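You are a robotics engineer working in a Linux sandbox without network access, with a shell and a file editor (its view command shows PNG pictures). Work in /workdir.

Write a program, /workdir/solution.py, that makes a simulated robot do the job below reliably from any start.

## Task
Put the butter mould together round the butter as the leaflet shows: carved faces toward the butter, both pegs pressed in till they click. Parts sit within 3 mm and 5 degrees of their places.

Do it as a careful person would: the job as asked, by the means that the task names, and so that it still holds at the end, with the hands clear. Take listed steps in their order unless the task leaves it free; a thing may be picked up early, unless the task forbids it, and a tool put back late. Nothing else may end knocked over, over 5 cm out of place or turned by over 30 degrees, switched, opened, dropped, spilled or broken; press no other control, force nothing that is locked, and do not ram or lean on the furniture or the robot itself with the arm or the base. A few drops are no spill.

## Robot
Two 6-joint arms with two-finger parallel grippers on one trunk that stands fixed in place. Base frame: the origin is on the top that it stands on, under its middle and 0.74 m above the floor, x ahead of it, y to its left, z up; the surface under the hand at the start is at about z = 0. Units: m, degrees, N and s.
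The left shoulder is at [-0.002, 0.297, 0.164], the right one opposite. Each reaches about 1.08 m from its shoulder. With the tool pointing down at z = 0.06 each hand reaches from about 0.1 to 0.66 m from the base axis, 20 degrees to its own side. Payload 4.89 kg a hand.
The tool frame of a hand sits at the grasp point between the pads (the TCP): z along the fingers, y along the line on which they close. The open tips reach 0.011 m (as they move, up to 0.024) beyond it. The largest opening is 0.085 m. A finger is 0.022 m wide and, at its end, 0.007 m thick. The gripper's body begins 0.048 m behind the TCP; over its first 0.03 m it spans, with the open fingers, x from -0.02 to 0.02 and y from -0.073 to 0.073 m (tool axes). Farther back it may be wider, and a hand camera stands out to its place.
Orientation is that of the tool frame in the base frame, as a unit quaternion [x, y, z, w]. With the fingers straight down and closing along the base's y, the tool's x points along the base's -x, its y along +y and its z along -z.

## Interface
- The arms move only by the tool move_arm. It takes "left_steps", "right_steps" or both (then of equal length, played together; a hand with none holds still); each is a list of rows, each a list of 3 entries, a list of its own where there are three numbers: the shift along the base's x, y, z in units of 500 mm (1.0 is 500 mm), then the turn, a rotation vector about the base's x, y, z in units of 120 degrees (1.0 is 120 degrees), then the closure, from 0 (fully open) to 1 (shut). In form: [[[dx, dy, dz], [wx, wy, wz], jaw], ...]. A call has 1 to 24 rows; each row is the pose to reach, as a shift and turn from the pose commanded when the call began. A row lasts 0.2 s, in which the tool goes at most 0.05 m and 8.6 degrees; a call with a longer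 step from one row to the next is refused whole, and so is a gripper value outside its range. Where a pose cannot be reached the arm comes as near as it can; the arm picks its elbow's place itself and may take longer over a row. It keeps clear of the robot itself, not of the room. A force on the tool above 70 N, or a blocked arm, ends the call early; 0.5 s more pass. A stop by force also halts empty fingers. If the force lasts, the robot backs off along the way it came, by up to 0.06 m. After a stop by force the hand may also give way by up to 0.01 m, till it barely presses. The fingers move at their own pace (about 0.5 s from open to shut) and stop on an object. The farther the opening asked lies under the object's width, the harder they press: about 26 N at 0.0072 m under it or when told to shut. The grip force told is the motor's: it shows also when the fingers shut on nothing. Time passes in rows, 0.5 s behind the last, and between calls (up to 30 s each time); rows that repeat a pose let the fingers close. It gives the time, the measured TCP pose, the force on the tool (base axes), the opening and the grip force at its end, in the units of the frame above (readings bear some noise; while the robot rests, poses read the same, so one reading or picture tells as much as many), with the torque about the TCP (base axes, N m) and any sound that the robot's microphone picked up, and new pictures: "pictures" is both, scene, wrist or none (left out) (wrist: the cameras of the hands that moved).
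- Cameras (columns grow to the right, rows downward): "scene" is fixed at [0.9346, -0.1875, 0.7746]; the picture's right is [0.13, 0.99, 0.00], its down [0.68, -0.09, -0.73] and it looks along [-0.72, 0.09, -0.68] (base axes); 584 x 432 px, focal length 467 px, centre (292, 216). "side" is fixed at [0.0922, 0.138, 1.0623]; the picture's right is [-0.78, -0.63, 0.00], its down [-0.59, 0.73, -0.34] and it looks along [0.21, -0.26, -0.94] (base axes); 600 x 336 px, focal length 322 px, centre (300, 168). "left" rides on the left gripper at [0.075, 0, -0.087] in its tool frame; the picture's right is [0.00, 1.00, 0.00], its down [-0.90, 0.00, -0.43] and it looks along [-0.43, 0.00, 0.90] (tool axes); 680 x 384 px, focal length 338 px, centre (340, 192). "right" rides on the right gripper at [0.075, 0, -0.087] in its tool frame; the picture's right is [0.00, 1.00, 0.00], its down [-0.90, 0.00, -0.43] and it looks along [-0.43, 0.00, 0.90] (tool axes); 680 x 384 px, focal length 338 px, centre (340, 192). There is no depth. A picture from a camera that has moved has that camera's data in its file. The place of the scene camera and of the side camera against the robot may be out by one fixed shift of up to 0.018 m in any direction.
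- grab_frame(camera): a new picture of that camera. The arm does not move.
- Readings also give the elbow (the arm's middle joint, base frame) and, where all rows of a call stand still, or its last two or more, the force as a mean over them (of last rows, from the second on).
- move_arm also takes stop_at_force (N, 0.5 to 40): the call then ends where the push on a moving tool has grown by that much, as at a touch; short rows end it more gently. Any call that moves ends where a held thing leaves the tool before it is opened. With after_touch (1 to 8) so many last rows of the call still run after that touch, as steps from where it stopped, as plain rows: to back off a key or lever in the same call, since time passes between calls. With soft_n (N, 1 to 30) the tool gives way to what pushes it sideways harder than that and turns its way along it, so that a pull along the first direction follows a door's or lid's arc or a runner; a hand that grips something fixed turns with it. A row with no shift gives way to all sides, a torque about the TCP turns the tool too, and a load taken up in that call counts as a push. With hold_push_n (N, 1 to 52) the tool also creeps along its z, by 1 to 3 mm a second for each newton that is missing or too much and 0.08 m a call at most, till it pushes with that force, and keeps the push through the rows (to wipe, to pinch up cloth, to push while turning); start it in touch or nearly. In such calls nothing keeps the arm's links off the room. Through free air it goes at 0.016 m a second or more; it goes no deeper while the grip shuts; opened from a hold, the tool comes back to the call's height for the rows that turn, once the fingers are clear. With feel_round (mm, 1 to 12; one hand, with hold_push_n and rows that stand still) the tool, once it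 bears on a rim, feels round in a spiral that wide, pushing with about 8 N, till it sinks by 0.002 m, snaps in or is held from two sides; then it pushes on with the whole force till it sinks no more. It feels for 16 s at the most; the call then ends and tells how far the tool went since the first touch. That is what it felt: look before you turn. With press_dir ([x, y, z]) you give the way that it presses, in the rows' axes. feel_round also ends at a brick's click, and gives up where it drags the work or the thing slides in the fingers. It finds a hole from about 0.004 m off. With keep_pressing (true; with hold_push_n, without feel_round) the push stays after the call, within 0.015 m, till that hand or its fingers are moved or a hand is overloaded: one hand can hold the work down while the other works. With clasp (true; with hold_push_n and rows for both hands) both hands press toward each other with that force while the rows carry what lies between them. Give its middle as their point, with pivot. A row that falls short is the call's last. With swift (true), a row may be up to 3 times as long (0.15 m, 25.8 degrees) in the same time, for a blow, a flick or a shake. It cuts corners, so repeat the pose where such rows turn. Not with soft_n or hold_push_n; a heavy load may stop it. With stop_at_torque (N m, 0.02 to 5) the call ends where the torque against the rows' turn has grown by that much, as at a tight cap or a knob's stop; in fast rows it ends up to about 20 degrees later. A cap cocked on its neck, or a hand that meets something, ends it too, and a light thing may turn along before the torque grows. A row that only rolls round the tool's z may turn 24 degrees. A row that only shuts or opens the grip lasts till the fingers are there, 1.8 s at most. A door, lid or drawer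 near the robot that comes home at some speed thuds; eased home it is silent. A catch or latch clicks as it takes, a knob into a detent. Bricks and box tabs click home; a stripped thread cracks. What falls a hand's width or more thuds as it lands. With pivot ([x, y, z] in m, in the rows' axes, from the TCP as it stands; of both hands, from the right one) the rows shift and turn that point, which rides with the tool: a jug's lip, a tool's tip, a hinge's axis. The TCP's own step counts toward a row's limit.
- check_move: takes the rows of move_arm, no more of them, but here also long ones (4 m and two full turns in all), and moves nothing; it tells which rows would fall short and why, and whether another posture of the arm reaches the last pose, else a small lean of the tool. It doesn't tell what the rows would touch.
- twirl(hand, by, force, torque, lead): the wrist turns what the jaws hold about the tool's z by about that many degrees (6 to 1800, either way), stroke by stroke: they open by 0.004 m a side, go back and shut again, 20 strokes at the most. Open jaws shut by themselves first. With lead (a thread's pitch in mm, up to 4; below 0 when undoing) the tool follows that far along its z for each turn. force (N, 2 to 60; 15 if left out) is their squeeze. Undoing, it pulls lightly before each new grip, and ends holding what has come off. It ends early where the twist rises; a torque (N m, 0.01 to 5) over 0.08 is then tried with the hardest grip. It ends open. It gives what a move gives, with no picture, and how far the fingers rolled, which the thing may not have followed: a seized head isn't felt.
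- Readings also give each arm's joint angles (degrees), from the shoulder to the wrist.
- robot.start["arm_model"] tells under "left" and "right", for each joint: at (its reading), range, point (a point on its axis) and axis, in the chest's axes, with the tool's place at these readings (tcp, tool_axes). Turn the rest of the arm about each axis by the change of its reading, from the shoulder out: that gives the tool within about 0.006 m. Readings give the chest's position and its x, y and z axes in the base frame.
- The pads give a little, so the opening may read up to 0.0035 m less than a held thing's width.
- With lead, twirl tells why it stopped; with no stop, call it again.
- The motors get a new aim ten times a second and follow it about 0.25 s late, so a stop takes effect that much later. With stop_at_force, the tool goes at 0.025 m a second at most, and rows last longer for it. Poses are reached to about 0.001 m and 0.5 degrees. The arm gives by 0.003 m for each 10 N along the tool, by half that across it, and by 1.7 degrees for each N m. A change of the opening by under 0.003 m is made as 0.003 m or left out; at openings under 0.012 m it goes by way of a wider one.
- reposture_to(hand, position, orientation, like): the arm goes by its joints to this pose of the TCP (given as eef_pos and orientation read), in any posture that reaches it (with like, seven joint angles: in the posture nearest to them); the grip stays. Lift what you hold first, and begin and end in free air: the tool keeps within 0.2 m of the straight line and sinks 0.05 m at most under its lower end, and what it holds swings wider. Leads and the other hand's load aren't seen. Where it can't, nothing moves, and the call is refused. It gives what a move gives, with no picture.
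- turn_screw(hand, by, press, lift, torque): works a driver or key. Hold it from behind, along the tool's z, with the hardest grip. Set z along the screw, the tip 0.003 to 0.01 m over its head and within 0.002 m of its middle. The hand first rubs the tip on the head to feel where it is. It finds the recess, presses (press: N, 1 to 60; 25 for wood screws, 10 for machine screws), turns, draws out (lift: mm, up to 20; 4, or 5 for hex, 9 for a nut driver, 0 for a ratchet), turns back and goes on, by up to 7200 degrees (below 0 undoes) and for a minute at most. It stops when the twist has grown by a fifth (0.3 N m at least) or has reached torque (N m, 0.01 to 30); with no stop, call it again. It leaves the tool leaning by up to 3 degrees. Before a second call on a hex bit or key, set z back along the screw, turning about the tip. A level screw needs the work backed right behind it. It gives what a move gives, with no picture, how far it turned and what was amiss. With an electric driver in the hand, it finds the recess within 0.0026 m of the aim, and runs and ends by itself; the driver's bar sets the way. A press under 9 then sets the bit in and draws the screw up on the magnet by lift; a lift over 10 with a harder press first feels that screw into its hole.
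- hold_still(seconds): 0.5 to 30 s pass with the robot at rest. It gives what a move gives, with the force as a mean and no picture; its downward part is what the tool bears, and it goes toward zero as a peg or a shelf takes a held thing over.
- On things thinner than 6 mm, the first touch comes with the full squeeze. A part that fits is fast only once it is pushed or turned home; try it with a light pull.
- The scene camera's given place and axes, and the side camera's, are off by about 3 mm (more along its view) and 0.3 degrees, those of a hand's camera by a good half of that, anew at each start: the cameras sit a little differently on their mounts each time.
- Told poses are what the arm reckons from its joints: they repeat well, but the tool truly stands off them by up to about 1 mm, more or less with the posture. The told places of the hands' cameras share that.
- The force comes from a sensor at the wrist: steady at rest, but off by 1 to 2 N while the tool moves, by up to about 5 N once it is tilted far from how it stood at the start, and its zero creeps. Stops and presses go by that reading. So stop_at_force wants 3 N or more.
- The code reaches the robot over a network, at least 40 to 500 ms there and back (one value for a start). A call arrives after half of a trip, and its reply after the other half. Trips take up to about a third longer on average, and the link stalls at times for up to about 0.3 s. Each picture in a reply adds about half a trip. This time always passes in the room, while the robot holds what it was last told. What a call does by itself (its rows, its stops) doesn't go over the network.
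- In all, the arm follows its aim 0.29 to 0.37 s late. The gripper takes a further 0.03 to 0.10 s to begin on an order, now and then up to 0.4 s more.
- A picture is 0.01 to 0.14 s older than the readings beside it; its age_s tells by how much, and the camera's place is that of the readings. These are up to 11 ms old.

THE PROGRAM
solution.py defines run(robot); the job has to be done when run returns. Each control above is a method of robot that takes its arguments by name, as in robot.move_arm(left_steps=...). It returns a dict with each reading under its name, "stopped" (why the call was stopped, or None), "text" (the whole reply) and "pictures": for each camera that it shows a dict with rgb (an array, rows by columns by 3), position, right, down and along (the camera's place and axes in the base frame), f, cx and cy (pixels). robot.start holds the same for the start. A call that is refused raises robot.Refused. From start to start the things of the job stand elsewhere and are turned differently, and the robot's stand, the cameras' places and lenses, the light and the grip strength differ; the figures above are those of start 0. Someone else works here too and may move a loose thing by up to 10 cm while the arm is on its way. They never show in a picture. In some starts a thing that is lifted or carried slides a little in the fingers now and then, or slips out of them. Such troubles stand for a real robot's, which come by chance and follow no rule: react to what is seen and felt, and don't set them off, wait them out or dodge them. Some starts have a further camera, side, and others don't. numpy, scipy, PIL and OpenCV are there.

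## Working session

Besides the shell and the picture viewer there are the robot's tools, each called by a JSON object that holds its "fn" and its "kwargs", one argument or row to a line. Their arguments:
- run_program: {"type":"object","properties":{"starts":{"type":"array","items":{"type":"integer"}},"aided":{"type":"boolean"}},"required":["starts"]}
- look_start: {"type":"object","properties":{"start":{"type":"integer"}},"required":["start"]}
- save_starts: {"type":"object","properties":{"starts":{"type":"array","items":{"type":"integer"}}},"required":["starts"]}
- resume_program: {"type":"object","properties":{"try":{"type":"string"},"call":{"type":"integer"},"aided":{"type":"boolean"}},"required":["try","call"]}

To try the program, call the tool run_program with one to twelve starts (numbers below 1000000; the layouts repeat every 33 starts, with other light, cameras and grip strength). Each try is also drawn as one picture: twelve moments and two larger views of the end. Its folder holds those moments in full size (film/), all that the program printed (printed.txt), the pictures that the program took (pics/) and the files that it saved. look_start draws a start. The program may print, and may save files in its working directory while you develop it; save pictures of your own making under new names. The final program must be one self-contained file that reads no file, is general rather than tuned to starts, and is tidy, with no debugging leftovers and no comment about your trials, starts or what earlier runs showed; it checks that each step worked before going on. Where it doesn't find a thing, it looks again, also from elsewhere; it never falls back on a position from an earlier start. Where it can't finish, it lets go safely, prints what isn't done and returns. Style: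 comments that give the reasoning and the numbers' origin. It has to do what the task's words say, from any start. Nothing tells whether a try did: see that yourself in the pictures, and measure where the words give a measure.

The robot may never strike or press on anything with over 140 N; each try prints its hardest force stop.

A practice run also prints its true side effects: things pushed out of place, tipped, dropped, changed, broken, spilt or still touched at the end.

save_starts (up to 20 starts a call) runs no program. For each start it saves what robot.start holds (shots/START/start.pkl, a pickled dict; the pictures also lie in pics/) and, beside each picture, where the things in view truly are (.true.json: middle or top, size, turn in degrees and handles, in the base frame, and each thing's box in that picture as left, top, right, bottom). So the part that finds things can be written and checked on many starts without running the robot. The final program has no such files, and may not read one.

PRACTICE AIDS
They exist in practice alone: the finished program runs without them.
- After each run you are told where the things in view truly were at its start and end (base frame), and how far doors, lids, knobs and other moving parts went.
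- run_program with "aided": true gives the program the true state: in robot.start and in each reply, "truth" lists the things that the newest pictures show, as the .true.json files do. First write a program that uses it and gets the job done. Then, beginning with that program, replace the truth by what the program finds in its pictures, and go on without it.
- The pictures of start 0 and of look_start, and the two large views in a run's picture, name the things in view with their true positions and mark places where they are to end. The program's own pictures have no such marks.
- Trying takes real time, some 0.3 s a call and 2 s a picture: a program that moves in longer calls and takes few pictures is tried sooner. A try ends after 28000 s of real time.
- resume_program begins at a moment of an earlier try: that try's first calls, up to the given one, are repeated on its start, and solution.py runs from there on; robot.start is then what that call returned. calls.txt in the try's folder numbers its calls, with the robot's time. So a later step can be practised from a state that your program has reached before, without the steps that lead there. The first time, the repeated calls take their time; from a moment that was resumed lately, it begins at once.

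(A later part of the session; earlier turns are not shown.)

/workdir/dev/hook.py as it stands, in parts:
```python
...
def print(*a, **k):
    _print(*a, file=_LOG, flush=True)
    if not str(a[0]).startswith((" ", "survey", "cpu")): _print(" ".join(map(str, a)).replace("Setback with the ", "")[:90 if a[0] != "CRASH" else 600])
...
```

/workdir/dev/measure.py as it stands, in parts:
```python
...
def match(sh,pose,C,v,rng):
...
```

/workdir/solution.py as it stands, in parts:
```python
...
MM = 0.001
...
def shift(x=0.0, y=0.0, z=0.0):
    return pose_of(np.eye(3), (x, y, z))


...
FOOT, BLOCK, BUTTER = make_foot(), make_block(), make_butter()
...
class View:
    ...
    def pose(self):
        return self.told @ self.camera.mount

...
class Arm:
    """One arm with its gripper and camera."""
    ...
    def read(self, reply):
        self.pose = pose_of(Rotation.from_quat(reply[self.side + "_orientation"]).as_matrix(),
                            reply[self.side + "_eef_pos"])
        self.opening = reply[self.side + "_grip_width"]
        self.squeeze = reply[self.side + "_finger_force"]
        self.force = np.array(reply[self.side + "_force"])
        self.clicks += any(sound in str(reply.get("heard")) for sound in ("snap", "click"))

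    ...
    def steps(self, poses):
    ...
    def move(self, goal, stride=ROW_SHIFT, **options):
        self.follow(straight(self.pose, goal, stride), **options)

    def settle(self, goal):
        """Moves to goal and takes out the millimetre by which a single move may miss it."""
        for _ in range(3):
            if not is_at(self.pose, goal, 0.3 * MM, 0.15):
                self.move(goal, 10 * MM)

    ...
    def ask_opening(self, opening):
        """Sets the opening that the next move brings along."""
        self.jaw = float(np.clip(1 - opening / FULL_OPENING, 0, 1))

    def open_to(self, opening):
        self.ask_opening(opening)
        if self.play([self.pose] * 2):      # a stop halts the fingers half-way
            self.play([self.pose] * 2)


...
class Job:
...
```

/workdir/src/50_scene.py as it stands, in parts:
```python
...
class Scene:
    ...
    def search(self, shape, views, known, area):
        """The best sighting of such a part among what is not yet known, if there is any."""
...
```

View /tmp/a.png

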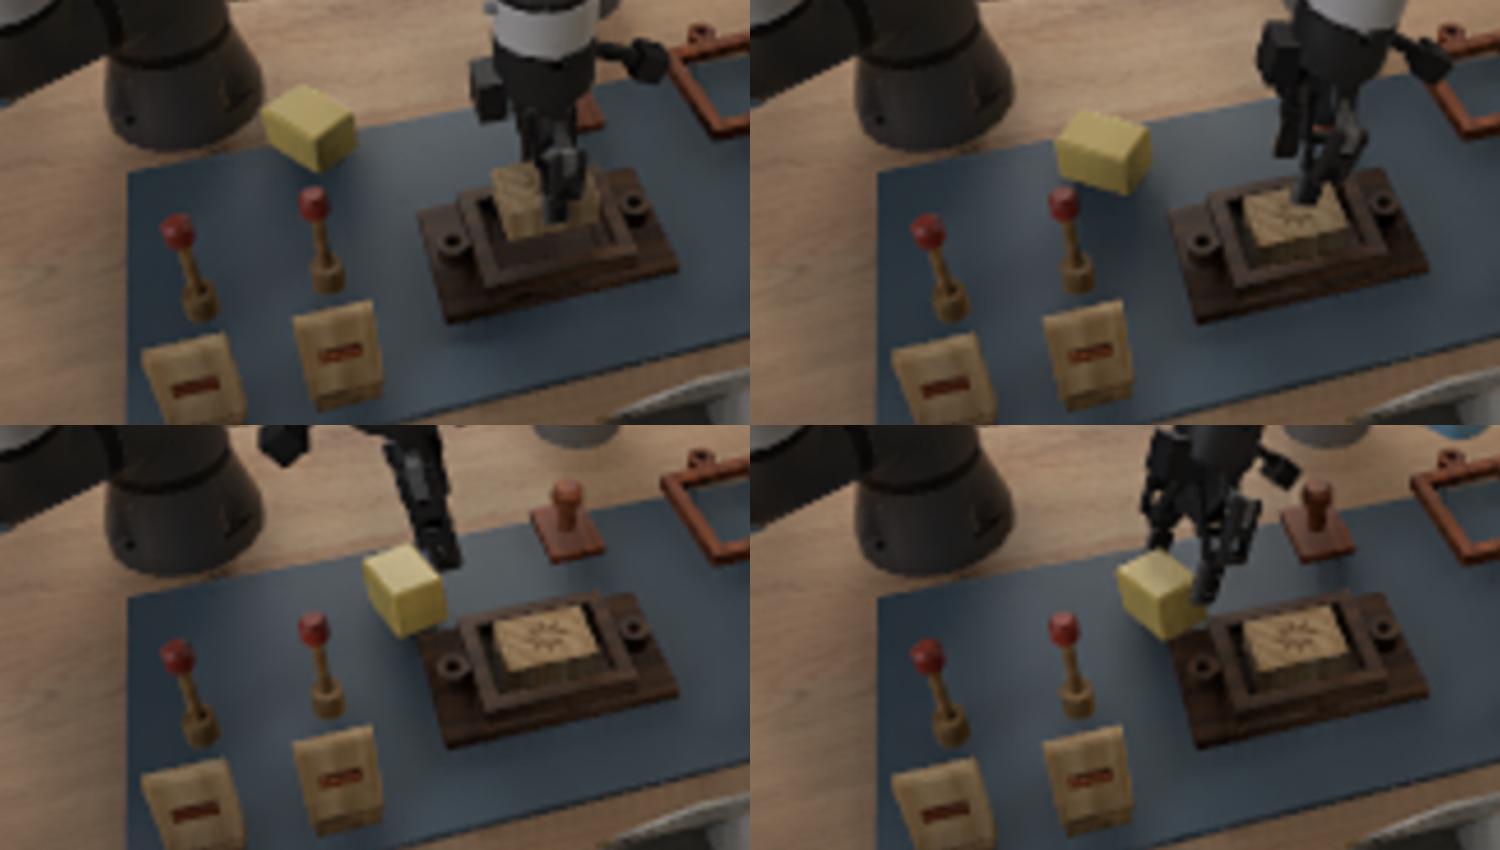

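```bash
cd /workdir; cat > dev/pinchlab.py <<'E'

def run(robot):
    arm = Arm(robot, "left")
    print("start", arm.opening, arm.squeeze, arm.force, arm.pose[:3, 3], robot.start["stopped"], robot.start["text"][-300:])
    width = 52 * MM
    def go(w):
        arm.ask_opening(w)
        r = robot.move_arm(**arm.steps([arm.pose] * 2)); arm.read(r)
        print(round(w / MM, 2), round(arm.opening / MM, 2), arm.squeeze, arm.force, r["time"], r["stopped"], r.get("heard"))
    for ask in width - np.arange(1.75, 3, 0.25) * MM:
        go(ask + 3.3 * MM)
        go(ask)
E
cat src/*.py dev/pinchlab.py > solution.py; grep -h -B1 -A22 "PLAN.* butter" runs/026_start7[3-6]/log.txt | grep "grip\|REPLY\|PLAN" | cut -c1-110 | head -70
```

```text
  PLAN s2 butter right cost 7.9 w72/85 tip [-0.  -1.  29.9] lean 15>15  seat cpu3 t 194.4
       grip 74.5 -> 75.1 F0.1 [ 1.3 -0.7 -0.6]
       grip 71.2 -> 71.6 F1.2 [ 1.9 -2.1  0.1]
       grip 74.3 -> 74.8 F0.1 [ 1.  -1.1  0.5]
       grip 71.0 -> 71.6 F0.7 [ 1.1 -0.9  0.5]
       grip 74.0 -> 74.8 F0.0 [ 0.8 -1.1  0.4]
       grip 70.8 -> 71.2 F1.1 [ 0.9 -0.9  0.8]
       grip 73.8 -> 74.0 F0.0 [ 0.9 -0.9  0.3]
     REPLY right {'stopped': 'ng left the tool; the commanded pose is now the measured one'} [ 278.9 -447.2   
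       grip 70.5 -> 70.4 F1.9 [ 0.5 -0.7  0.7]
       grip 78.0 -> 78.4 F0.1 [ 0.7 -0.8  0.2]
  PLAN s2 butter left cost 3.3 w52/70 tip [ 0.  0. 18.] lean 0>0  seat cpu2 t 161.2
       grip 54.5 -> 54.5 F0.1 [0.8 0.5 0.4]
       grip 51.2 -> 51.5 F0.0 [0.4 0.2 0.4]
       grip 54.3 -> 54.8 F0.0 [0.9 0.5 0.3]
       grip 51.0 -> 52.1 F0.0 [0.7 0.2 0.5]
       grip 54.0 -> 54.8 F0.1 [0.6 0.5 0.4]
       grip 50.8 -> 51.2 F1.3 [1.  0.5 0.6]
       grip 53.8 -> 54.5 F0.1 [0.8 0.4 0.5]
       grip 50.5 -> 50.8 F2.0 [1.  0.8 0.6]
       grip 58.0 -> 58.1 F0.0 [ 0.7  0.3 -0.1]
  PLAN s2 butter left cost 3.8 w52/70 tip [ 0.  0. 18.] lean 0>0  seat cpu3 t 153.4
       grip 54.5 -> 54.3 F0.0 [-0.2 -0.1  0.5]
       grip 51.2 -> 51.7 F1.0 [-1.1 -0.1  1.2]
       grip 54.3 -> 54.3 F0.1 [-0.2 -0.4  0.7]
       grip 51.0 -> 51.7 F0.2 [-0.3 -0.4  0.7]
       grip 54.0 -> 54.7 F0.1 [-0.2 -0.4  0.6]
       grip 50.8 -> 51.3 F1.3 [-0.3 -0.1  1. ]
       grip 53.8 -> 54.0 F0.1 [-0.1 -0.5  0.6]
       grip 50.5 -> 49.8 F4.3 [ 0.  -0.7  1. ]
       grip 58.0 -> 58.9 F0.1 [-0.2 -0.4  0.6]
  PLAN s4 wide side left cost 3.4 w10/28 tip [ 0.  0. 75.] lean 0>0  seat cpu2 t 209.6
  PLAN s2 butter left cost 5.0 w52/70 tip [ 1.3  0.  21.2] lean 15>15  seat cpu2 t 167.3
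       grip 54.5 -> 54.4 F0.0 [-0.1 -0.6 -0.2]
       grip 51.2 -> 51.5 F0.5 [-0.3 -1.   0.5]
       grip 54.3 -> 54.4 F0.1 [-0.1 -0.4 -0.4]
       grip 51.0 -> 51.5 F0.2 [-0.2 -0.6 -0.4]
       grip 54.0 -> 54.7 F0.0 [ 0.  -0.6 -0.1]
       grip 50.8 -> 51.2 F1.4 [-0.3 -0.4  0.2]
       grip 53.8 -> 54.1 F0.1 [-0.4 -0.3 -0.2]
       grip 50.5 -> 49.9 F4.3 [-0.2 -0.5  0.3]
       grip 58.0 -> 57.6 F0.0 [-0.3 -0.2  0.9]
```

{"fn": "resume_program", "kwargs": {
  "try": "027_start123",
  "call": 82,
  "aided": true
}}

```text
start 123: the program ran to its end; ended at 175 s after 10 calls; force stops 0; side effects: bm butter is still touched; picture: runs/030_start123/film.png
truly, at the start (base frame, m): carved rosette block middle [0.186, -0.207, 0.027], turned 147.0 degrees; cold butter pat middle [0.174, -0.308, 0.035], turned 36.0 degrees; wide mould side middle [0.448, 0.065, 0.057], turned -90.0 degrees; wide mould side middle [0.363, 0.125, 0.057], turned -90.0 degrees; narrow mould side middle [0.448, -0.315, 0.057], turned -90.0 degrees; narrow mould side middle [0.448, -0.415, 0.057], turned -90.0 degrees; mould hoop middle [0.207, 0.099, 0.02], turned 3.0 degrees; butter plunger middle [0.192, -0.069, 0.044], turned 2.0 degrees; locking peg middle [0.34, -0.315, 0.064], turned -90.0 degrees; locking peg middle [0.34, -0.415, 0.064], turned -90.0 degrees; butter mould leaflet middle [0.618, 0.064, 0.133], turned -92.0 degrees; folded green t-shirt middle [0.595, -0.62, 0.031], turned 91.0 degrees; yellow t-shirt middle [0.608, -0.295, 0.032], its own corners (two of the hem, then the upper outer ends) [[0.547, -0.298, 0.002], [0.601, -0.292, 0.001], [0.642, -0.396, 0.001], [0.558, -0.217, 0.001]], the middle of its top edge [0.691, -0.304, 0.003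], 19% lying open; folded blue t-shirt middle [0.585, -0.624, 0.01], turned 89.0 degrees; butter mould foot middle [0.35, -0.135, 0.027], turned -90.0 degrees; blue dairy board middle [0.32, -0.135, 0.018], turned -90.0 degrees
truly, at the end (base frame, m): carved rosette block middle [0.35, -0.135, 0.039], turned 90.0 degrees; cold butter pat middle [0.174, -0.308, 0.035], turned 36.0 degrees; wide mould side middle [0.448, 0.065, 0.057], turned -90.0 degrees; wide mould side middle [0.363, 0.125, 0.057], turned -90.0 degrees; narrow mould side middle [0.448, -0.315, 0.057], turned -90.0 degrees; narrow mould side middle [0.448, -0.415, 0.057], turned -90.0 degrees; mould hoop middle [0.207, 0.099, 0.02], turned 3.0 degrees; butter plunger middle [0.192, -0.069, 0.044], turned 2.0 degrees; locking peg middle [0.34, -0.315, 0.064], turned -90.0 degrees; locking peg middle [0.34, -0.415, 0.064], turned -90.0 degrees; blue dairy board middle [0.32, -0.135, 0.018], turned -90.0 degrees; butter mould foot middle [0.35, -0.135, 0.027], turned -90.0 degrees; yellow t-shirt middle [0.608, -0.295, 0.032], its own corners (two of the hem, then the upper outer ends) [[0.547, -0.298, 0.002], [0.601, -0.292, 0.001], [0.642, -0.396, 0.001], [0.558, -0.217, 0.001]], the middle of its top edge [0.691, -0.304, 0.003], 19% lying open
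start 0.0528 0.1 [-0.3  0.5  0.7] [ 0.1771 -0.3049  0.0524] stopped in row 2 (left hand): the held thing left the tool; the commanded pose is now the measured one _elbow: [0.1809, -0.359, 0.567]
left joints allow a turn about the tool's z of: [90.0, -250.0]
chest position: [0.0002, -0.0, 0.1637]
chest axes: [[1.0, 0.0, 0.0], [0.0, 1.0, 0.0], [0.0, 0.0, 1.0]]
stopped in row 2 (left hand): the held thing left the tool; the commanded pose is now the measured one
53.55 53.9 0.1 [-0.2  0.3  0.6] 165.2 None None
50.25 50.5 0.5 [-0.3  0.5  0.6] 166.3 None None
53.3 53.1 0.0 [-0.2  0.3  0.5] 167.4 None None
50.0 50.5 0.1 [-0.2  0.2  0.5] 168.5 None None
53.05 53.1 0.1 [-0.3  0.3  0.6] 169.6 None None
49.75 50.5 0.0 [0.  0.3 0.5] 170.7 None None
52.8 53.1 0.1 [-0.1  0.3  0.7] 171.8 None None
49.5 49.6 0.9 [0.2 0.3 0.5] 172.9 None None
52.55 52.8 0.0 [-0.1  0.5  0.7] 174.0 None None
49.25 49.9 0.3 [-0.4  0.4  0.3] 175.1 None None
```

```bash
cd /workdir; cat > /tmp/p.py <<'E'
import glob,re
for f in sorted(glob.glob('/workdir/runs/*/log.txt')):
    L=open(f).read().split('\n')
    for i,l in enumerate(L):
        if 'PLAN' in l and ' butter ' in l and 'NOPLAN' not in l:
            out=[]
            for m in L[i+1:]:
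                if 'PLAN' in m or 'state' in m: break
                g=re.search(r'grip ([\d.]+) -> ([\d.]+) F([\d.]+)',m)
                if g: out.append(f"{g[1]}>{g[2]}/{g[3]}")
                elif 'left the tool' in m: out.append('STOP@'+m.split(']')[-1].split()[0])
                elif 'Setback' in m: out.append(m[24:60])
            # drop opening strokes
            o=[];prev=None
            for x in out:
                g=re.match(r'([\d.]+)>',x)
                w=float(re.search(r' w(\d+)/',l)[1])
                if g and float(g[1])>w: continue
                o.append(x)
            print(f.split('/')[-2], l.split()[3], re.search(r'lean \S+',l)[0], ' '.join(o))
E
python /tmp/p.py
```

```text
016_start15 left lean 1>0 52.0>52.4/0.7 51.8>52.4/0.0 51.5>51.7/1.5 51.2>51.7/0.3 51.0>51.1/1.5 50.8>51.1/1.0 50.5>50.7/1.8 50.2>49.6/5.2
016_start9 left lean 0>0 52.0>52.4/0.0 51.8>52.4/0.0 51.5>51.6/0.6 51.2>51.6/0.4 51.0>51.2/1.3 50.8>51.2/0.9 50.5>50.8/2.1 50.2>49.6/4.8 STOP@51.6 STOP@Setback
016_start9 left lean 0>0 52.0>52.4/0.7 51.8>52.4/0.0 51.5>51.6/0.4 51.2>51.6/1.0 51.0>51.2/1.7 50.8>51.2/1.3 50.5>50.8/1.7 50.2>49.6/4.6
017_start0 left lean 1>0 71.2>72.0/0.7 71.0>71.6/1.3 70.8>71.6/0.8 70.5>71.2/1.0 70.2>70.9/1.0 70.0>69.9/3.0 r: DROP
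017_start0 left lean 1>0 51.2>51.6/1.0 51.0>52.0/0.6 50.8>51.2/1.1 50.5>50.8/2.2
017_start19 right lean 38>45 71.2>71.5/1.1 71.0>71.5/1.2 70.8>70.8/1.2 70.5>69.6/2.9 r: DROP
017_start19 left lean 0>0 51.2>51.6/0.5 51.0>51.6/0.8 50.8>51.1/1.9 50.5>49.9/3.9
017_start4 left lean 14>15 51.2>51.4/1.2 51.0>51.4/0.7 50.8>51.1/1.6 50.5>50.0/4.2
017_start4 right lean 0>0 51.2>51.4/0.7 51.0>51.4/0.8 50.8>51.1/1.5 50.5>49.6/4.3
017_start7 right lean 15>15 71.2>71.6/1.0 71.0>71.6/0.7 70.8>71.3/0.8 STOP@71.6 70.5>71.6/0.2 70.2>70.7/1.0 70.0>69.9/0.8 69.8>70.5/0.4 69.5>69.7/1.4 r: DROP
017_start7 right lean 16>15 71.2>71.3/0.7 71.0>71.3/0.0 70.8>71.3/0.1 70.5>70.7/0.7 70.2>70.7/0.8 70.0>70.7/0.2 69.8>69.9/0.9 69.5>70.5/0.5 69.2>69.7/1.8
020_start1 left lean 1>0 51.2>51.7/1.0 51.0>51.7/0.1 50.8>51.3/1.3 50.5>50.9/2.3
020_start1 right lean 39>30 r: the fingers met something on thei
020_start1 right lean 40>30 71.2>71.4/0.4 71.0>71.4/0.1 70.8>71.1/0.8 70.5>69.5/2.7
020_start1 right lean 1>0 51.2>51.7/1.1 51.0>52.1/0.4 50.8>51.3/0.9 50.5>50.9/2.0
020_start2 left lean 14>15 51.2>52.0/0.1 51.0>51.2/0.8 50.8>51.6/0.8 50.5>51.2/1.9 50.2>50.8/1.5 50.0>50.4/2.0 r: DROP
020_start2 left lean 14>0 51.2>51.6/0.6 51.0>51.6/0.5 50.8>51.2/1.0 50.5>50.8/2.0
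020_start2 left lean 12>0 71.2>71.6/0.4 71.0>71.6/0.4 70.8>71.2/1.0 70.5>69.6/2.5
020_start2 right lean 0>0 51.2>51.6/0.7 51.0>51.6/0.6 50.8>51.2/1.3 50.5>50.0/3.3
020_start2 right lean 0>0 51.2>51.6/1.0 51.0>51.6/0.3 50.8>51.2/1.2 50.5>50.0/3.8
020_start3 left lean 1>0 51.2>51.7/0.6 51.0>51.7/0.7 50.8>51.1/1.7 50.5>50.0/3.8
020_start3 right lean 0>0 51.2>51.7/1.1 51.0>51.7/1.2 50.8>51.1/1.2 50.5>50.0/4.3
020_start3 right lean 0>0 51.2>51.7/1.1 51.0>51.7/0.3 50.8>51.1/1.7 50.5>50.0/4.3
020_start5 left lean 0>0 71.2>71.7/0.6 71.0>71.7/0.5 70.8>71.1/1.0 70.5>69.9/3.2
020_start5 right lean 0>0 51.2>51.6/0.6 51.0>51.6/1.2 50.8>51.3/1.5 50.5>50.1/4.3
020_start5 right lean 0>0 51.2>51.6/0.6 51.0>51.9/0.8 50.8>51.3/1.2 50.5>50.1/3.4
020_start5 right lean 1>0 51.2>51.9/0.4 51.0>51.3/0.5 50.8>51.6/1.0 50.5>51.3/1.2 50.2>50.7/1.9
021_start1 left lean 0>0 51.2>51.7/0.7 51.0>51.7/0.2 50.8>51.3/0.8 50.5>50.9/2.0
021_start1 left lean 1>0 51.2>51.7/0.5 51.0>51.7/0.3 50.8>51.3/1.3 50.5>50.9/1.8
021_start1 left lean 1>0 51.2>51.7/0.4 51.0>51.7/0.6 50.8>51.3/1.3 50.5>50.9/2.3
021_start2 left lean 15>15 51.2>52.0/0.3 51.0>51.6/0.9 50.8>50.0/3.7 r: DROP
021_start2 left lean 27>0 51.2>51.2/1.0 51.0>51.6/0.3 50.8>51.2/1.5 50.5>50.0/3.7
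021_start3 left lean 1>0 51.2>51.7/1.1 51.0>51.7/0.7 50.8>51.1/1.4 50.5>50.0/4.2
021_start5 left lean 0>0 71.2>71.7/0.9 71.0>71.7/0.6 70.8>71.1/1.5 70.5>69.6/2.9 r: DROP
021_start5 left lean 15>0 51.2>51.6/1.1 51.0>51.9/0.6 50.8>51.3/1.2 50.5>50.7/1.9
022_start10 left lean 15>15 51.2>52.0/0.8 51.0>51.7/0.9 50.8>50.4/3.7
022_start11 left lean 16>15 51.2>51.5/0.2 51.0>51.5/0.3 50.8>51.2/1.3 50.5>49.9/4.1
022_start11 right lean 0>0 51.2>51.2/0.7 51.0>51.5/0.3 50.8>51.2/1.7 50.5>49.9/4.9
022_start12 right lean 15>15 51.2>51.7/0.7 51.0>51.7/1.0 50.8>51.2/1.9 50.5>50.0/4.6
022_start13 left lean 1>0  the butter is not where it was seen
022_start13 left lean 0>0 51.2>51.5/0.8 51.0>51.5/0.7 50.8>51.2/0.9 50.5>50.1/4.4
022_start14 left lean 0>0 51.2>51.7/0.9 51.0>51.7/0.6 50.8>51.3/1.7 50.5>49.8/4.3
022_start16 left lean 1>0 51.2>51.6/0.8 51.0>51.6/0.4 50.8>51.1/1.1 50.5>49.9/3.9
022_start17 left lean 0>0  the butter is not where it was seen
022_start17 left lean 0>0 51.2>51.7/0.7 51.0>52.0/1.1 50.8>51.3/0.9 50.5>50.7/1.8
022_start18 left lean 1>0 51.2>51.4/0.5 51.0>51.4/0.4 50.8>51.1/1.4 50.5>50.0/4.4
022_start20 left lean 1>0 51.2>52.1/0.0 51.0>51.1/1.5 50.8>51.6/0.6 50.5>51.1/1.5 50.2>50.9/2.0
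022_start21 left lean 0>0 51.2>51.6/1.2 51.0>51.6/0.7 50.8>51.3/1.6 50.5>50.0/4.2 STOP@51.6 STOP@Setback
022_start21 right lean 45>45 51.2>51.6/2.0 51.0>51.6/0.9 50.8>51.3/1.9 50.5>49.7/4.5
022_start6 left lean 17>15 51.2>51.6/1.1 51.0>51.6/0.6 50.8>51.2/1.9 50.5>50.0/4.4
022_start6 right lean 1>0 51.2>51.6/0.3 51.0>51.6/0.8 50.8>51.2/1.8 50.5>49.6/4.0
022_start6 right lean 0>0 71.2>71.6/0.7 71.0>71.6/1.1 70.8>70.8/1.0 70.5>69.6/3.3
022_start8 left lean 0>0 51.2>51.7/0.3 51.0>51.9/0.4 50.8>51.2/1.6 50.5>50.0/2.8 STOP@51.9 STOP@Setback
022_start8 left lean 0>0 51.2>51.9/0.4 51.0>51.2/0.8 50.8>51.7/0.8 50.5>51.2/1.2 50.2>50.8/1.6
023_start22 left lean 1>0 51.2>51.7/0.4 51.0>51.7/1.0 50.8>51.3/1.7 50.5>49.6/4.6
023_start23 left lean 0>0 51.2>51.5/0.8 51.0>51.5/0.6 50.8>51.1/1.2 50.5>50.0/4.0
023_start24 left lean 15>15 51.2>52.0/0.3 51.0>51.2/1.2 50.8>51.6/0.5 50.5>51.2/1.1 50.2>50.8/2.1
023_start25 left lean 15>15 51.2>51.9/0.5 51.0>51.7/0.6 50.8>51.7/0.6 50.5>51.3/0.9 50.2>50.8/1.9
023_start26 left lean 0>0 51.2>51.5/0.8 51.0>52.0/0.4 50.8>51.2/1.4 50.5>49.9/3.4
023_start28 right lean 13>0 51.2>51.6/1.0 51.0>51.6/0.6 50.8>51.2/1.2 50.5>50.8/1.7
024_start22 left lean 0>0 51.2>51.7/0.9 51.0>52.0/1.2 50.8>51.3/0.9 50.5>49.6/4.5 r: DROP
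024_start22 left lean 0>0 51.2>51.7/0.8 51.0>51.7/1.1 50.8>51.3/1.6 50.5>50.0/4.0
024_start23 left lean 1>0 51.2>51.5/0.7 51.0>51.5/0.4 50.8>51.1/1.6 50.5>50.0/3.1 STOP@50.0 STOP@Setback
024_start23 left lean 0>0 51.2>51.1/1.0 51.0>51.5/0.9 50.8>51.1/1.2 50.5>50.0/3.6
024_start26 left lean 1>0 51.2>51.5/0.6 51.0>51.5/0.7 50.8>51.2/1.4 50.5>49.9/3.8
024_start27 left lean 15>15 51.2>51.5/0.7 51.0>51.5/0.4 50.8>51.2/1.5 50.5>50.7/1.7
024_start29 left lean 16>15 51.2>51.5/1.4 51.0>51.5/0.6 50.8>51.2/0.9 50.5>50.9/1.4 50.2>50.9/1.3 50.0>50.9/2.2 STOP@49.6 STOP@Setback
024_start29 right lean 1>0 51.2>52.0/0.3 51.0>51.5/0.8 50.8>51.2/1.6 STOP@52.5 50.5>50.4/1.6
024_start30 right lean 13>0 51.2>51.5/1.0 51.0>51.5/0.7 50.8>51.2/1.3 50.5>49.9/3.5
025_start1 left lean 0>0 51.2>51.7/0.9 51.0>51.7/0.7 50.8>51.3/0.8 50.5>50.9/2.0
025_start26 left lean 0>0 51.2>51.5/1.1 51.0>51.5/0.0 50.8>51.2/1.7 50.5>50.4/3.7
025_start27 left lean 15>15 51.2>51.5/1.0 51.0>51.5/0.6 50.8>51.2/1.6 50.5>50.1/4.2
025_start3 left lean 1>0 51.2>51.7/0.7 51.0>51.7/0.6 50.8>51.1/1.6 50.5>50.0/4.1
025_start31 left lean 16>15 51.2>51.6/0.8 51.0>51.6/0.3 50.8>51.2/1.3 50.5>49.7/4.7 r: DROP
025_start31 left lean 15>15 51.2>51.6/1.3 51.0>51.6/0.5 50.8>51.2/1.7 50.5>50.1/4.2
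025_start32 left lean 1>0 51.2>51.6/0.9 51.0>51.6/0.7 50.8>51.2/1.3 50.5>49.6/4.2 r: DROP
025_start32 left lean 1>0 51.2>51.6/0.8 51.0>51.6/0.6 50.8>51.2/1.3 50.5>50.0/4.1
026_start73 right lean 15>15 71.2>71.6/1.2 71.0>71.6/0.7 70.8>71.2/1.1 STOP@72.8 70.5>70.4/1.9
026_start74 left lean 0>0 51.2>51.5/0.0 51.0>52.1/0.0 50.8>51.2/1.3 50.5>50.8/2.0
026_start75 left lean 0>0 51.2>51.7/1.0 51.0>51.7/0.2 50.8>51.3/1.3 50.5>49.8/4.3
026_start76 left lean 15>15 51.2>51.5/0.5 51.0>51.5/0.2 50.8>51.2/1.4 50.5>49.9/4.3
026_start77 left lean 15>15 51.2>52.0/0.4 51.0>51.6/0.8 50.8>51.6/0.9 50.5>51.2/0.8 50.2>50.8/1.8
026_start78 right lean 15>15 51.2>51.7/1.2 51.0>51.7/0.1 50.8>51.2/1.4 50.5>50.8/1.9
026_start79 left lean 0>0 51.2>52.0/0.1 51.0>51.2/1.1 50.8>51.6/0.7 50.5>51.2/1.3 50.2>50.8/2.2
026_start80 left lean 1>0 51.2>51.6/0.7 51.0>51.6/0.4 50.8>51.3/1.3 50.5>50.1/3.8 STOP@50.7 STOP@Setback
026_start80 left lean 0>0 51.2>51.6/1.1 51.0>51.9/0.7 50.8>51.3/1.5 50.5>50.7/2.3
026_start81 left lean 15>15 51.2>52.0/0.2 51.0>51.6/1.2 50.8>51.2/1.5 STOP@53.2 50.5>50.8/1.2 50.2>51.2/0.9 50.0>50.8/1.2 49.8>50.4/1.6
026_start82 left lean 0>0 51.2>51.6/1.1 51.0>51.6/0.3 50.8>51.3/1.7 50.5>49.9/4.2
026_start83 left lean 0>0 51.2>51.7/1.0 51.0>51.7/0.7 50.8>51.2/1.8 50.5>50.0/4.4
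026_start84 left lean 1>0 51.2>51.6/1.3 51.0>51.6/0.5 50.8>51.2/1.3 50.5>50.0/3.8
```

```bash
cd /workdir; cat dev/x_butter.py | head -80; ls runs | head -60 | tr '\n' ' '
```

```text
def run(robot):
    np.set_printoptions(precision=1, suppress=True)
    job = Job(robot); arm = job.left; job.use(arm)
    def butter():
        return [t for t in robot.grab_frame(camera="left")["truth"] if "pat" in t["name"]][0]
    arm.follow(arm.route(upright((0.28, -0.17, 0.27), -90), 0.3))
    t = butter(); yaw = (t["yaw"] + 180) % 180 - 180
    goal = upright((*t["centre"][:2], 0.012 + 0.018 + tip_reach(0.05)), yaw)
    arm.follow(arm.route(at_height(goal, 0.1), 0.17))
    arm.open_to(0.064); arm.settle(goal)
    W = 52
    def st(): return f"{arm.opening/MM:.1f}/{arm.reply['left_finger_force']}{'!' if arm.reply['stopped'] else ''}"
    for steps, n in ((1, 40), (2, 8), (3, 4), (4, 2), (5, 2), (0, 3)):
        out = []
        for k in range(n):
            arm.open_to(54.4 * MM); arm.open_to(51.2 * MM); a = st()
            for j in range(steps):
                arm.open_to((48.1 - 3.1 * j) * MM); a += ">" + st()
            out.append(a)
        print(steps, *out)
003_start15 004_start15 005_start0 005_start16 005_start19 005_start2 005_start20 005_start22 005_start28 005_start29 005_start30 005_start32 005_start4 005_start9 008_start15 009_start15 010_start15 011_start15 012_start1 012_start10 012_start2 012_start3 012_start4 012_start5 012_start6 012_start7 012_start8 012_start9 013_start3 014_start3 015_start3 016_start15 016_start9 017_start0 017_start19 017_start4 017_start7 018_start19 018_start7 019_start7 020_start1 020_start2 020_start3 020_start5 021_start1 021_start2 021_start3 021_start5 022_start10 022_start11 022_start12 022_start13 022_start14 022_start16 022_start17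 022_start18 022_start20 022_start21 022_start6 022_start8 
```

```bash
cd /workdir
cat > dev/pinchlab.py <<'E'

def run(robot):
    arm = Arm(robot, "left")
    arm.ask_opening(70 * MM)
    def go(w, n=2):
        arm.ask_opening(w * MM)
        r = robot.move_arm(**arm.steps([arm.pose] * n)); arm.read(r)
        return f"{arm.opening / MM:.1f}/{arm.squeeze}" + "!" * bool(r["stopped"]), r.get("left_mean force", [0, 0, 0])[2]
    def up(d):
        r = robot.move_arm(left_steps=[[[0, 0, d * k / 3 / 500], [0, 0, 0], arm.jaw] for k in (1, 2, 3)]); arm.read(r)
        return "!" * bool(r["stopped"])
    for ask in (51.3, 51.1, 50.95, 50.8, 50.7, 50.6):
        for k in range(4):
            _, z0 = go(ask + 3.3, 4)
            a = [go(ask)[0] for _ in range(3)]
            s = up(6)
            b, z1 = go(ask, 4)
            s += up(-6)
            print(ask, *a, "up", b, s, f"{z1 - z0:.2f}")
E
cat src/*.py dev/pinchlab.py > solution.py
```

```text
(no output)
```

{"fn": "resume_program", "kwargs": {
  "try": "027_start123",
  "call": 74,
  "aided": true
}}

```text
start 123: the program ran to its end; ended at 371 s after 168 calls; force stops 0; side effects: bm butter is still touched; picture: runs/031_start123/film.png
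truly, at the start (base frame, m): carved rosette block middle [0.186, -0.207, 0.027], turned 147.0 degrees; cold butter pat middle [0.174, -0.308, 0.035], turned 36.0 degrees; wide mould side middle [0.448, 0.065, 0.057], turned -90.0 degrees; wide mould side middle [0.363, 0.125, 0.057], turned -90.0 degrees; narrow mould side middle [0.448, -0.315, 0.057], turned -90.0 degrees; narrow mould side middle [0.448, -0.415, 0.057], turned -90.0 degrees; mould hoop middle [0.207, 0.099, 0.02], turned 3.0 degrees; butter plunger middle [0.192, -0.069, 0.044], turned 2.0 degrees; locking peg middle [0.34, -0.315, 0.064], turned -90.0 degrees; locking peg middle [0.34, -0.415, 0.064], turned -90.0 degrees; butter mould leaflet middle [0.618, 0.064, 0.133], turned -92.0 degrees; folded green t-shirt middle [0.595, -0.62, 0.031], turned 91.0 degrees; yellow t-shirt middle [0.608, -0.295, 0.032], its own corners (two of the hem, then the upper outer ends) [[0.547, -0.298, 0.002], [0.601, -0.292, 0.001], [0.642, -0.396, 0.001], [0.558, -0.217, 0.001]], the middle of its top edge [0.691, -0.304, 0.003], 19% lying open; folded blue t-shirt middle [0.585, -0.624, 0.01], turned 89.0 degrees; butter mould foot middle [0.35, -0.135, 0.027], turned -90.0 degrees; blue dairy board middle [0.32, -0.135, 0.018], turned -90.0 degrees
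truly, at the end (base frame, m): carved rosette block middle [0.35, -0.135, 0.039], turned 90.0 degrees; cold butter pat middle [0.173, -0.307, 0.035], turned 36.0 degrees; wide mould side middle [0.448, 0.065, 0.057], turned -90.0 degrees; wide mould side middle [0.363, 0.125, 0.057], turned -90.0 degrees; narrow mould side middle [0.448, -0.315, 0.057], turned -90.0 degrees; narrow mould side middle [0.448, -0.415, 0.057], turned -90.0 degrees; mould hoop middle [0.207, 0.099, 0.02], turned 4.0 degrees; butter plunger middle [0.192, -0.069, 0.044], turned 2.0 degrees; locking peg middle [0.34, -0.315, 0.064], turned -90.0 degrees; locking peg middle [0.34, -0.415, 0.064], turned -90.0 degrees; blue dairy board middle [0.32, -0.135, 0.018], turned -90.0 degrees; butter mould foot middle [0.35, -0.135, 0.027], turned -90.0 degrees; yellow t-shirt middle [0.608, -0.295, 0.032], its own corners (two of the hem, then the upper outer ends) [[0.547, -0.298, 0.002], [0.601, -0.292, 0.001], [0.642, -0.396, 0.001], [0.558, -0.217, 0.001]], the middle of its top edge [0.691, -0.304, 0.003], 19% lying open
51.3 51.9/0.6 51.9/0.8 51.9/0.8 up 51.9/0.3  -0.55
51.3 51.9/0.0 51.9/0.1 51.9/0.2 up 51.9/0.2  -0.22
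51.3 51.6/0.1 51.6/0.6 51.6/0.9 up 51.6/1.4  -1.36
51.3 51.9/0.2 51.9/0.2 51.9/0.2 up 51.9/0.3  -1.35
51.1 51.3/1.3 51.3/1.0 51.3/1.0 up 51.3/1.7  -1.72
51.1 51.9/0.5 51.9/0.1 51.9/0.4 up 51.9/0.1  -1.05
51.1 51.3/0.8 51.3/1.1 51.3/1.1 up 51.3/0.9  -1.13
51.1 51.3/0.9 51.3/0.6 51.3/1.1 up 51.3/0.5  -1.88
50.95 51.3/0.5 51.3/0.6 51.3/1.7 up 51.3/1.1  -2.09
50.95 51.6/1.5 51.6/0.9 51.6/0.6 up 51.6/1.1  -1.49
50.95 51.6/1.1 51.6/0.6 51.6/0.8 up 51.3/0.9  -1.89
50.95 51.3/1.0 51.3/1.2 51.3/1.3 up 51.3/0.6  -2.52
50.8 51.6/0.8 51.6/0.9 51.6/0.7 up 51.6/0.4  -0.89
50.8 51.3/0.6 51.3/0.6 51.3/0.6 up 51.3/0.7  -1.75
50.8 51.3/0.5 51.3/0.9 51.3/1.1 up 51.3/0.9  -2.01
50.8 51.3/1.0 51.3/1.7 51.3/1.5 up 51.3/1.0  -2.04
50.7 49.9/3.7 49.9/3.4 49.9/3.7 up 49.9/3.7  -1.91
50.7 51.3/1.5 51.3/1.0 51.3/1.3 up 51.3/0.8  -1.41
50.7 51.3/0.6 51.3/1.1 51.3/1.2 up 51.3/0.8  -2.07
50.7 49.9/3.4 49.9/3.4 49.9/3.5 up 49.9/3.7  -2.41
50.6 49.9/3.6 49.9/3.5 49.9/3.5 up 49.9/3.2  -2.16
50.6 49.9/3.2 49.9/4.3 49.9/3.5 up 49.9/3.4  -1.41
50.6 51.3/1.2 51.3/1.2 51.3/1.5 up 51.3/1.3  -0.34
50.6 51.3/1.7 51.3/1.7 51.3/1.2 up 50.8/1.4  -2.71
```

```bash
cd /workdir; cat > dev/pinchlab.py <<'E'

def run(robot):
    arm = Arm(robot, "left")
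    def go(*ws):
        rows = [[[0, 0, 0], [0, 0, 0], 1 - w / 85] for w in ws]
        r = robot.move_arm(left_steps=rows); arm.read(r)
        return f"{arm.opening / MM:.1f}" + "!" * bool(r["stopped"])
    for d in (0.5, 1.0, 1.4, 1.6, 2.0, 2.5, 2.9, 3.1):
        go(75, 75)
        print("closing", d, go(68, 68), go(68 - d, 68 - d), go(68 - d, 68 - d), go(68 - d, 68 - d), "| back", go(62, 62), go(62 + d, 62 + d), go(62 + d, 62 + d))
    go(75, 75)
    print("ramp", *[go(w, w) for w in np.arange(70, 62, -0.5)])
E
cat src/*.py dev/pinchlab.py > solution.py
```

```text
(no output)
```

{"fn": "resume_program", "kwargs": {
  "try": "027_start123",
  "call": 74,
  "aided": true
}}

```text
start 123: the program ran to its end; ended at 248 s after 81 calls; force stops 0; side effects: none; picture: runs/032_start123/film.png
truly, at the start (base frame, m): carved rosette block middle [0.186, -0.207, 0.027], turned 147.0 degrees; cold butter pat middle [0.174, -0.308, 0.035], turned 36.0 degrees; wide mould side middle [0.448, 0.065, 0.057], turned -90.0 degrees; wide mould side middle [0.363, 0.125, 0.057], turned -90.0 degrees; narrow mould side middle [0.448, -0.315, 0.057], turned -90.0 degrees; narrow mould side middle [0.448, -0.415, 0.057], turned -90.0 degrees; mould hoop middle [0.207, 0.099, 0.02], turned 3.0 degrees; butter plunger middle [0.192, -0.069, 0.044], turned 2.0 degrees; locking peg middle [0.34, -0.315, 0.064], turned -90.0 degrees; locking peg middle [0.34, -0.415, 0.064], turned -90.0 degrees; butter mould leaflet middle [0.618, 0.064, 0.133], turned -92.0 degrees; folded green t-shirt middle [0.595, -0.62, 0.031], turned 91.0 degrees; yellow t-shirt middle [0.608, -0.295, 0.032], its own corners (two of the hem, then the upper outer ends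) [[0.547, -0.298, 0.002], [0.601, -0.292, 0.001], [0.642, -0.396, 0.001], [0.558, -0.217, 0.001]], the middle of its top edge [0.691, -0.304, 0.003], 19% lying open; folded blue t-shirt middle [0.585, -0.624, 0.01], turned 89.0 degrees; butter mould foot middle [0.35, -0.135, 0.027], turned -90.0 degrees; blue dairy board middle [0.32, -0.135, 0.018], turned -90.0 degrees
truly, at the end (base frame, m): carved rosette block middle [0.35, -0.135, 0.039], turned 90.0 degrees; cold butter pat middle [0.174, -0.308, 0.035], turned 36.0 degrees; wide mould side middle [0.448, 0.065, 0.057], turned -90.0 degrees; wide mould side middle [0.363, 0.125, 0.057], turned -90.0 degrees; narrow mould side middle [0.448, -0.315, 0.057], turned -90.0 degrees; narrow mould side middle [0.448, -0.415, 0.057], turned -90.0 degrees; mould hoop middle [0.207, 0.099, 0.02], turned 4.0 degrees; butter plunger middle [0.192, -0.069, 0.044], turned 2.0 degrees; locking peg middle [0.34, -0.315, 0.064], turned -90.0 degrees; locking peg middle [0.34, -0.415, 0.064], turned -90.0 degrees; blue dairy board middle [0.32, -0.135, 0.018], turned -90.0 degrees; butter mould foot middle [0.35, -0.135, 0.027], turned -90.0 degrees; yellow t-shirt middle [0.608, -0.295, 0.032], its own corners (two of the hem, then the upper outer ends) [[0.547, -0.298, 0.002], [0.601, -0.292, 0.001], [0.642, -0.396, 0.001], [0.558, -0.217, 0.001]], the middle of its top edge [0.691, -0.304, 0.003], 19% lying open
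closing 0.5 67.9 67.9 67.9 67.9 | back 62.1 62.1 62.1
closing 1.0 67.9 67.9 67.9 67.9 | back 62.1 62.1 62.1
closing 1.4 67.9 67.9 67.9 67.9 | back 62.1 62.1 62.1
closing 1.6 67.9 67.9 67.9 67.9 | back 62.1 64.7 64.7
closing 2.0 67.9 67.9 67.9 67.9 | back 62.1 64.7 64.7
closing 2.5 67.9 64.7 64.7 64.7 | back 62.1 64.7 64.7
closing 2.9 67.9 64.7 64.7 64.7 | back 61.5 64.7 64.7
closing 3.1 67.9 64.7 64.7 64.7 | back 61.5 65.5 65.5
ramp 69.6 69.6 69.6 69.6 69.6 66.7 66.7 66.7 66.7 66.7 66.7 63.5 63.5 63.5 63.5 63.5
```

```bash
cd /workdir
cat > dev/pinchlab.py <<'E'

def run(robot):
    arm = Arm(robot, "left")
    def go(*ws):
        rows = [[[0, 0, 0], [0, 0, 0], 1 - w / 85] for w in ws]
        r = robot.move_arm(left_steps=rows); arm.read(r)
        return f"{arm.opening / MM:.1f}/{arm.squeeze}" + "!" * bool(r["stopped"])
    for A, n in ((50.0, 8), (49.6, 20), (49.3, 20), (49.0, 20), (48.6, 10)):
        out = []
        for k in range(n):
            go(56, 56); go(A + 3.3, A + 3.3)
            out.append(go(A, A + 1.2, A + 1.2, A + 1.2))
        print(A, *out)
E
cat src/*.py dev/pinchlab.py > solution.py
```

```text
(no output)
```

{"fn": "resume_program", "kwargs": {
  "try": "027_start123",
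  "call": 74,
  "aided": true
}}

```text
start 123: the program ran to its end; ended at 462 s after 234 calls; force stops 0; side effects: bm butter is still touched; picture: runs/033_start123/film.png
truly, at the start (base frame, m): carved rosette block middle [0.186, -0.207, 0.027], turned 147.0 degrees; cold butter pat middle [0.174, -0.308, 0.035], turned 36.0 degrees; wide mould side middle [0.448, 0.065, 0.057], turned -90.0 degrees; wide mould side middle [0.363, 0.125, 0.057], turned -90.0 degrees; narrow mould side middle [0.448, -0.315, 0.057], turned -90.0 degrees; narrow mould side middle [0.448, -0.415, 0.057], turned -90.0 degrees; mould hoop middle [0.207, 0.099, 0.02], turned 3.0 degrees; butter plunger middle [0.192, -0.069, 0.044], turned 2.0 degrees; locking peg middle [0.34, -0.315, 0.064], turned -90.0 degrees; locking peg middle [0.34, -0.415, 0.064], turned -90.0 degrees; butter mould leaflet middle [0.618, 0.064, 0.133], turned -92.0 degrees; folded green t-shirt middle [0.595, -0.62, 0.031], turned 91.0 degrees; yellow t-shirt middle [0.608, -0.295, 0.032], its own corners (two of the hem, then the upper outer ends) [[0.547, -0.298, 0.002], [0.601, -0.292, 0.001], [0.642, -0.396, 0.001], [0.558, -0.217, 0.001]], the middle of its top edge [0.691, -0.304, 0.003], 19% lying open; folded blue t-shirt middle [0.585, -0.624, 0.01], turned 89.0 degrees; butter mould foot middle [0.35, -0.135, 0.027], turned -90.0 degrees; blue dairy board middle [0.32, -0.135, 0.018], turned -90.0 degrees
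truly, at the end (base frame, m): carved rosette block middle [0.35, -0.135, 0.039], turned 90.0 degrees; cold butter pat middle [0.174, -0.307, 0.035], turned 36.0 degrees; wide mould side middle [0.448, 0.065, 0.057], turned -90.0 degrees; wide mould side middle [0.363, 0.125, 0.057], turned -90.0 degrees; narrow mould side middle [0.448, -0.315, 0.057], turned -90.0 degrees; narrow mould side middle [0.448, -0.415, 0.057], turned -90.0 degrees; mould hoop middle [0.207, 0.099, 0.02], turned 4.0 degrees; butter plunger middle [0.192, -0.069, 0.044], turned 2.0 degrees; locking peg middle [0.34, -0.315, 0.064], turned -90.0 degrees; locking peg middle [0.34, -0.415, 0.064], turned -90.0 degrees; blue dairy board middle [0.32, -0.135, 0.018], turned -90.0 degrees; butter mould foot middle [0.35, -0.135, 0.027], turned -90.0 degrees; yellow t-shirt middle [0.608, -0.295, 0.032], its own corners (two of the hem, then the upper outer ends) [[0.547, -0.298, 0.002], [0.601, -0.292, 0.001], [0.642, -0.396, 0.001], [0.558, -0.217, 0.001]], the middle of its top edge [0.691, -0.304, 0.003], 19% lying open
50.0 50.8/2.1 51.6/0.1 50.8/0.4 50.5/1.0 50.5/0.3 50.8/0.5 50.5/1.4 50.5/0.2
49.6 49.9/1.4 50.5/0.9 49.9/1.9 50.5/0.6 49.9/1.7 50.5/1.2 50.5/0.8 49.9/1.4 50.5/0.8 49.9/1.8 50.5/1.0 49.9/1.6 50.5/1.2 49.9/1.6 50.5/1.0 49.9/1.7 50.5/0.9 50.5/1.0 49.9/1.8 50.5/0.6
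49.3 49.9/1.4 49.6/2.0 50.5/1.2 49.9/1.3 50.5/0.7 49.9/1.9 50.5/0.7 49.9/1.7 50.5/1.6 49.9/0.9 50.5/0.9 49.9/1.6 50.5/0.9 49.9/1.9 50.5/0.2 49.9/1.8 50.5/0.8 49.9/1.2 50.5/1.2 49.9/2.4
49.0 49.6/2.0 49.6/2.4 49.9/1.4 49.9/2.3 49.6/2.6 49.9/1.6 49.9/1.8 49.6/2.2 49.6/2.4 49.9/1.1 49.9/2.3 49.6/2.6 49.6/2.4 49.9/1.5 49.9/1.9 49.6/1.7 49.9/1.0 49.9/2.3 49.6/2.1 49.6/2.8
48.6 49.6/2.3 49.6/2.7 49.6/2.1 49.6/2.6 49.6/2.5 49.6/2.6 49.6/2.2 49.6/3.0 49.6/2.7 49.6/2.8
```

```bash
cd /workdir
cat > dev/pinchlab.py <<'E'

def run(robot):
    arm = Arm(robot, "left")
    def go(*ws):
        rows = [[[0, 0, 0], [0, 0, 0], 1 - w / 85] for w in ws]
        r = robot.move_arm(left_steps=rows); arm.read(r)
        return f"{arm.opening / MM:.1f}/{arm.squeeze}" + "!" * bool(r["stopped"])
    arm.ask_opening(70 * MM); home = arm.pose
    arm.move(home @ shift(z=-0.07))
    for base in (49.1, 52.7, 53.1, 72.5):
        out = []
        for d in (1.6, 1.9, 2.05, 2.15, 2.25, 2.35, 2.45):
            go(base + 3.3, base + 3.3, base, base); a = arm.opening
            go(base - d, base - d); out.append(f"{d}:{(a - arm.opening) / MM:.1f}")
        print(base, *out)
    arm.open_to(70 * MM); arm.move(home, 5 * MM); arm.settle(home)
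    for A, n in ((50.1, 12), (49.7, 12), (49.4, 8)):
        out = []
        for k in range(n):
            go(A + 6.3, A + 6.3, A + 3, A + 3)
            out.append(go(A + 0.55, A + 0.55, A + 0.55, A + 0.55))
        print(A, *out)
E
cat src/*.py dev/pinchlab.py > solution.py
```

```text
(no output)
```

{"fn": "resume_program", "kwargs": {
  "try": "027_start123",
  "call": 74,
  "aided": true
}}

```text
start 123: the program ran to its end; ended at 343 s after 126 calls; force stops 0; side effects: bm butter is still touched; picture: runs/034_start123/film.png
truly, at the start (base frame, m): carved rosette block middle [0.186, -0.207, 0.027], turned 147.0 degrees; cold butter pat middle [0.174, -0.308, 0.035], turned 36.0 degrees; wide mould side middle [0.448, 0.065, 0.057], turned -90.0 degrees; wide mould side middle [0.363, 0.125, 0.057], turned -90.0 degrees; narrow mould side middle [0.448, -0.315, 0.057], turned -90.0 degrees; narrow mould side middle [0.448, -0.415, 0.057], turned -90.0 degrees; mould hoop middle [0.207, 0.099, 0.02], turned 3.0 degrees; butter plunger middle [0.192, -0.069, 0.044], turned 2.0 degrees; locking peg middle [0.34, -0.315, 0.064], turned -90.0 degrees; locking peg middle [0.34, -0.415, 0.064], turned -90.0 degrees; butter mould leaflet middle [0.618, 0.064, 0.133], turned -92.0 degrees; folded green t-shirt middle [0.595, -0.62, 0.031], turned 91.0 degrees; yellow t-shirt middle [0.608, -0.295, 0.032], its own corners (two of the hem, then the upper outer ends) [[0.547, -0.298, 0.002], [0.601, -0.292, 0.001], [0.642, -0.396, 0.001], [0.558, -0.217, 0.001]], the middle of its top edge [0.691, -0.304, 0.003], 19% lying open; folded blue t-shirt middle [0.585, -0.624, 0.01], turned 89.0 degrees; butter mould foot middle [0.35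, -0.135, 0.027], turned -90.0 degrees; blue dairy board middle [0.32, -0.135, 0.018], turned -90.0 degrees
truly, at the end (base frame, m): carved rosette block middle [0.35, -0.135, 0.039], turned 90.0 degrees; cold butter pat middle [0.173, -0.307, 0.035], turned 36.0 degrees; wide mould side middle [0.448, 0.065, 0.057], turned -90.0 degrees; wide mould side middle [0.363, 0.125, 0.057], turned -90.0 degrees; narrow mould side middle [0.448, -0.315, 0.057], turned -90.0 degrees; narrow mould side middle [0.448, -0.415, 0.057], turned -90.0 degrees; mould hoop middle [0.207, 0.099, 0.02], turned 3.0 degrees; butter plunger middle [0.192, -0.069, 0.044], turned 2.0 degrees; locking peg middle [0.34, -0.315, 0.064], turned -90.0 degrees; locking peg middle [0.34, -0.415, 0.064], turned -90.0 degrees; blue dairy board middle [0.32, -0.135, 0.018], turned -90.0 degrees; butter mould foot middle [0.35, -0.135, 0.027], turned -90.0 degrees; yellow t-shirt middle [0.608, -0.295, 0.032], its own corners (two of the hem, then the upper outer ends) [[0.547, -0.298, 0.002], [0.601, -0.292, 0.001], [0.642, -0.396, 0.001], [0.558, -0.217, 0.001]], the middle of its top edge [0.691, -0.304, 0.003], 19% lying open
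49.1 1.6:0.0 1.9:0.0 2.05:0.0 2.15:2.6 2.25:2.6 2.35:2.6 2.45:2.6
52.7 1.6:0.0 1.9:2.9 2.05:3.2 2.15:3.2 2.25:3.2 2.35:3.2 2.45:3.2
53.1 1.6:2.8 1.9:2.8 2.05:2.8 2.15:2.8 2.25:2.8 2.35:2.8 2.45:2.8
72.5 1.6:0.0 1.9:0.0 2.05:2.9 2.15:2.9 2.25:2.9 2.35:2.9 2.45:2.9
50.1 51.3/1.2 50.8/2.2 50.8/2.4 51.3/1.1 50.8/1.4 50.8/2.5 51.3/0.9 50.8/2.2 50.8/3.0 51.3/1.3 50.8/2.2 50.8/2.1
49.7 50.8/2.0 50.5/2.6 50.5/2.6 50.8/0.0! 50.5/0.5 50.5/0.0 49.9/1.1 50.5/0.6 50.5/0.6 49.9/1.0 50.5/0.7 50.5/1.1
49.4 49.9/1.6 50.5/0.7 49.9/1.2 50.5/0.8 49.9/1.4 49.9/0.5 49.9/1.5 49.9/1.0
```

```bash
cd /workdir; cat > dev/pinchlab.py <<'E'

class Done(Exception): pass
_pinch = Job.pinch
def pinch(self, shape, width):
    if shape is not BUTTER: return _pinch(self, shape, width)
    arm = self.arm; W = width / MM
    def go(*ws):
        rows = [[[0, 0, 0], [0, 0, 0], 1 - w / 85] for w in ws]
        r = arm.robot.move_arm(**{arm.side + "_steps": rows}); arm.read(r)
        return round(arm.opening / MM, 1), arm.squeeze, bool(r["stopped"])
    for depth, n in ((1.8, 40), (2.1, 40), (2.4, 20)):
        A = W - depth; out = []
        for k in range(n):
            go(A + 6.3, A + 6.3, A + 3, A + 3)
            out.append(go(A + 0.8, A + 0.8, A + 0.8))
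        h = {}
        for o, f, s in out: h.setdefault(o, []).append(f)
        print(arm.side, W, depth, *[f"{o}:{len(v)}x{np.mean(v):.1f}" for o, v in sorted(h.items())], "stops", [k for k, x in enumerate(out) if x[2]], "F by 10", np.mean([x[1] for x in out] * np.ones(1).repeat(n)[None], 0).reshape(-1, 10).mean(1).round(1))
    go(W + 6, W + 6)
    raise Done
Job.pinch = pinch
_run = run
def run(robot):
    try: _run(robot)
    except Done: pass
E
cat src/*.py dev/pinchlab.py > solution.py
```

```text
(no output)
```

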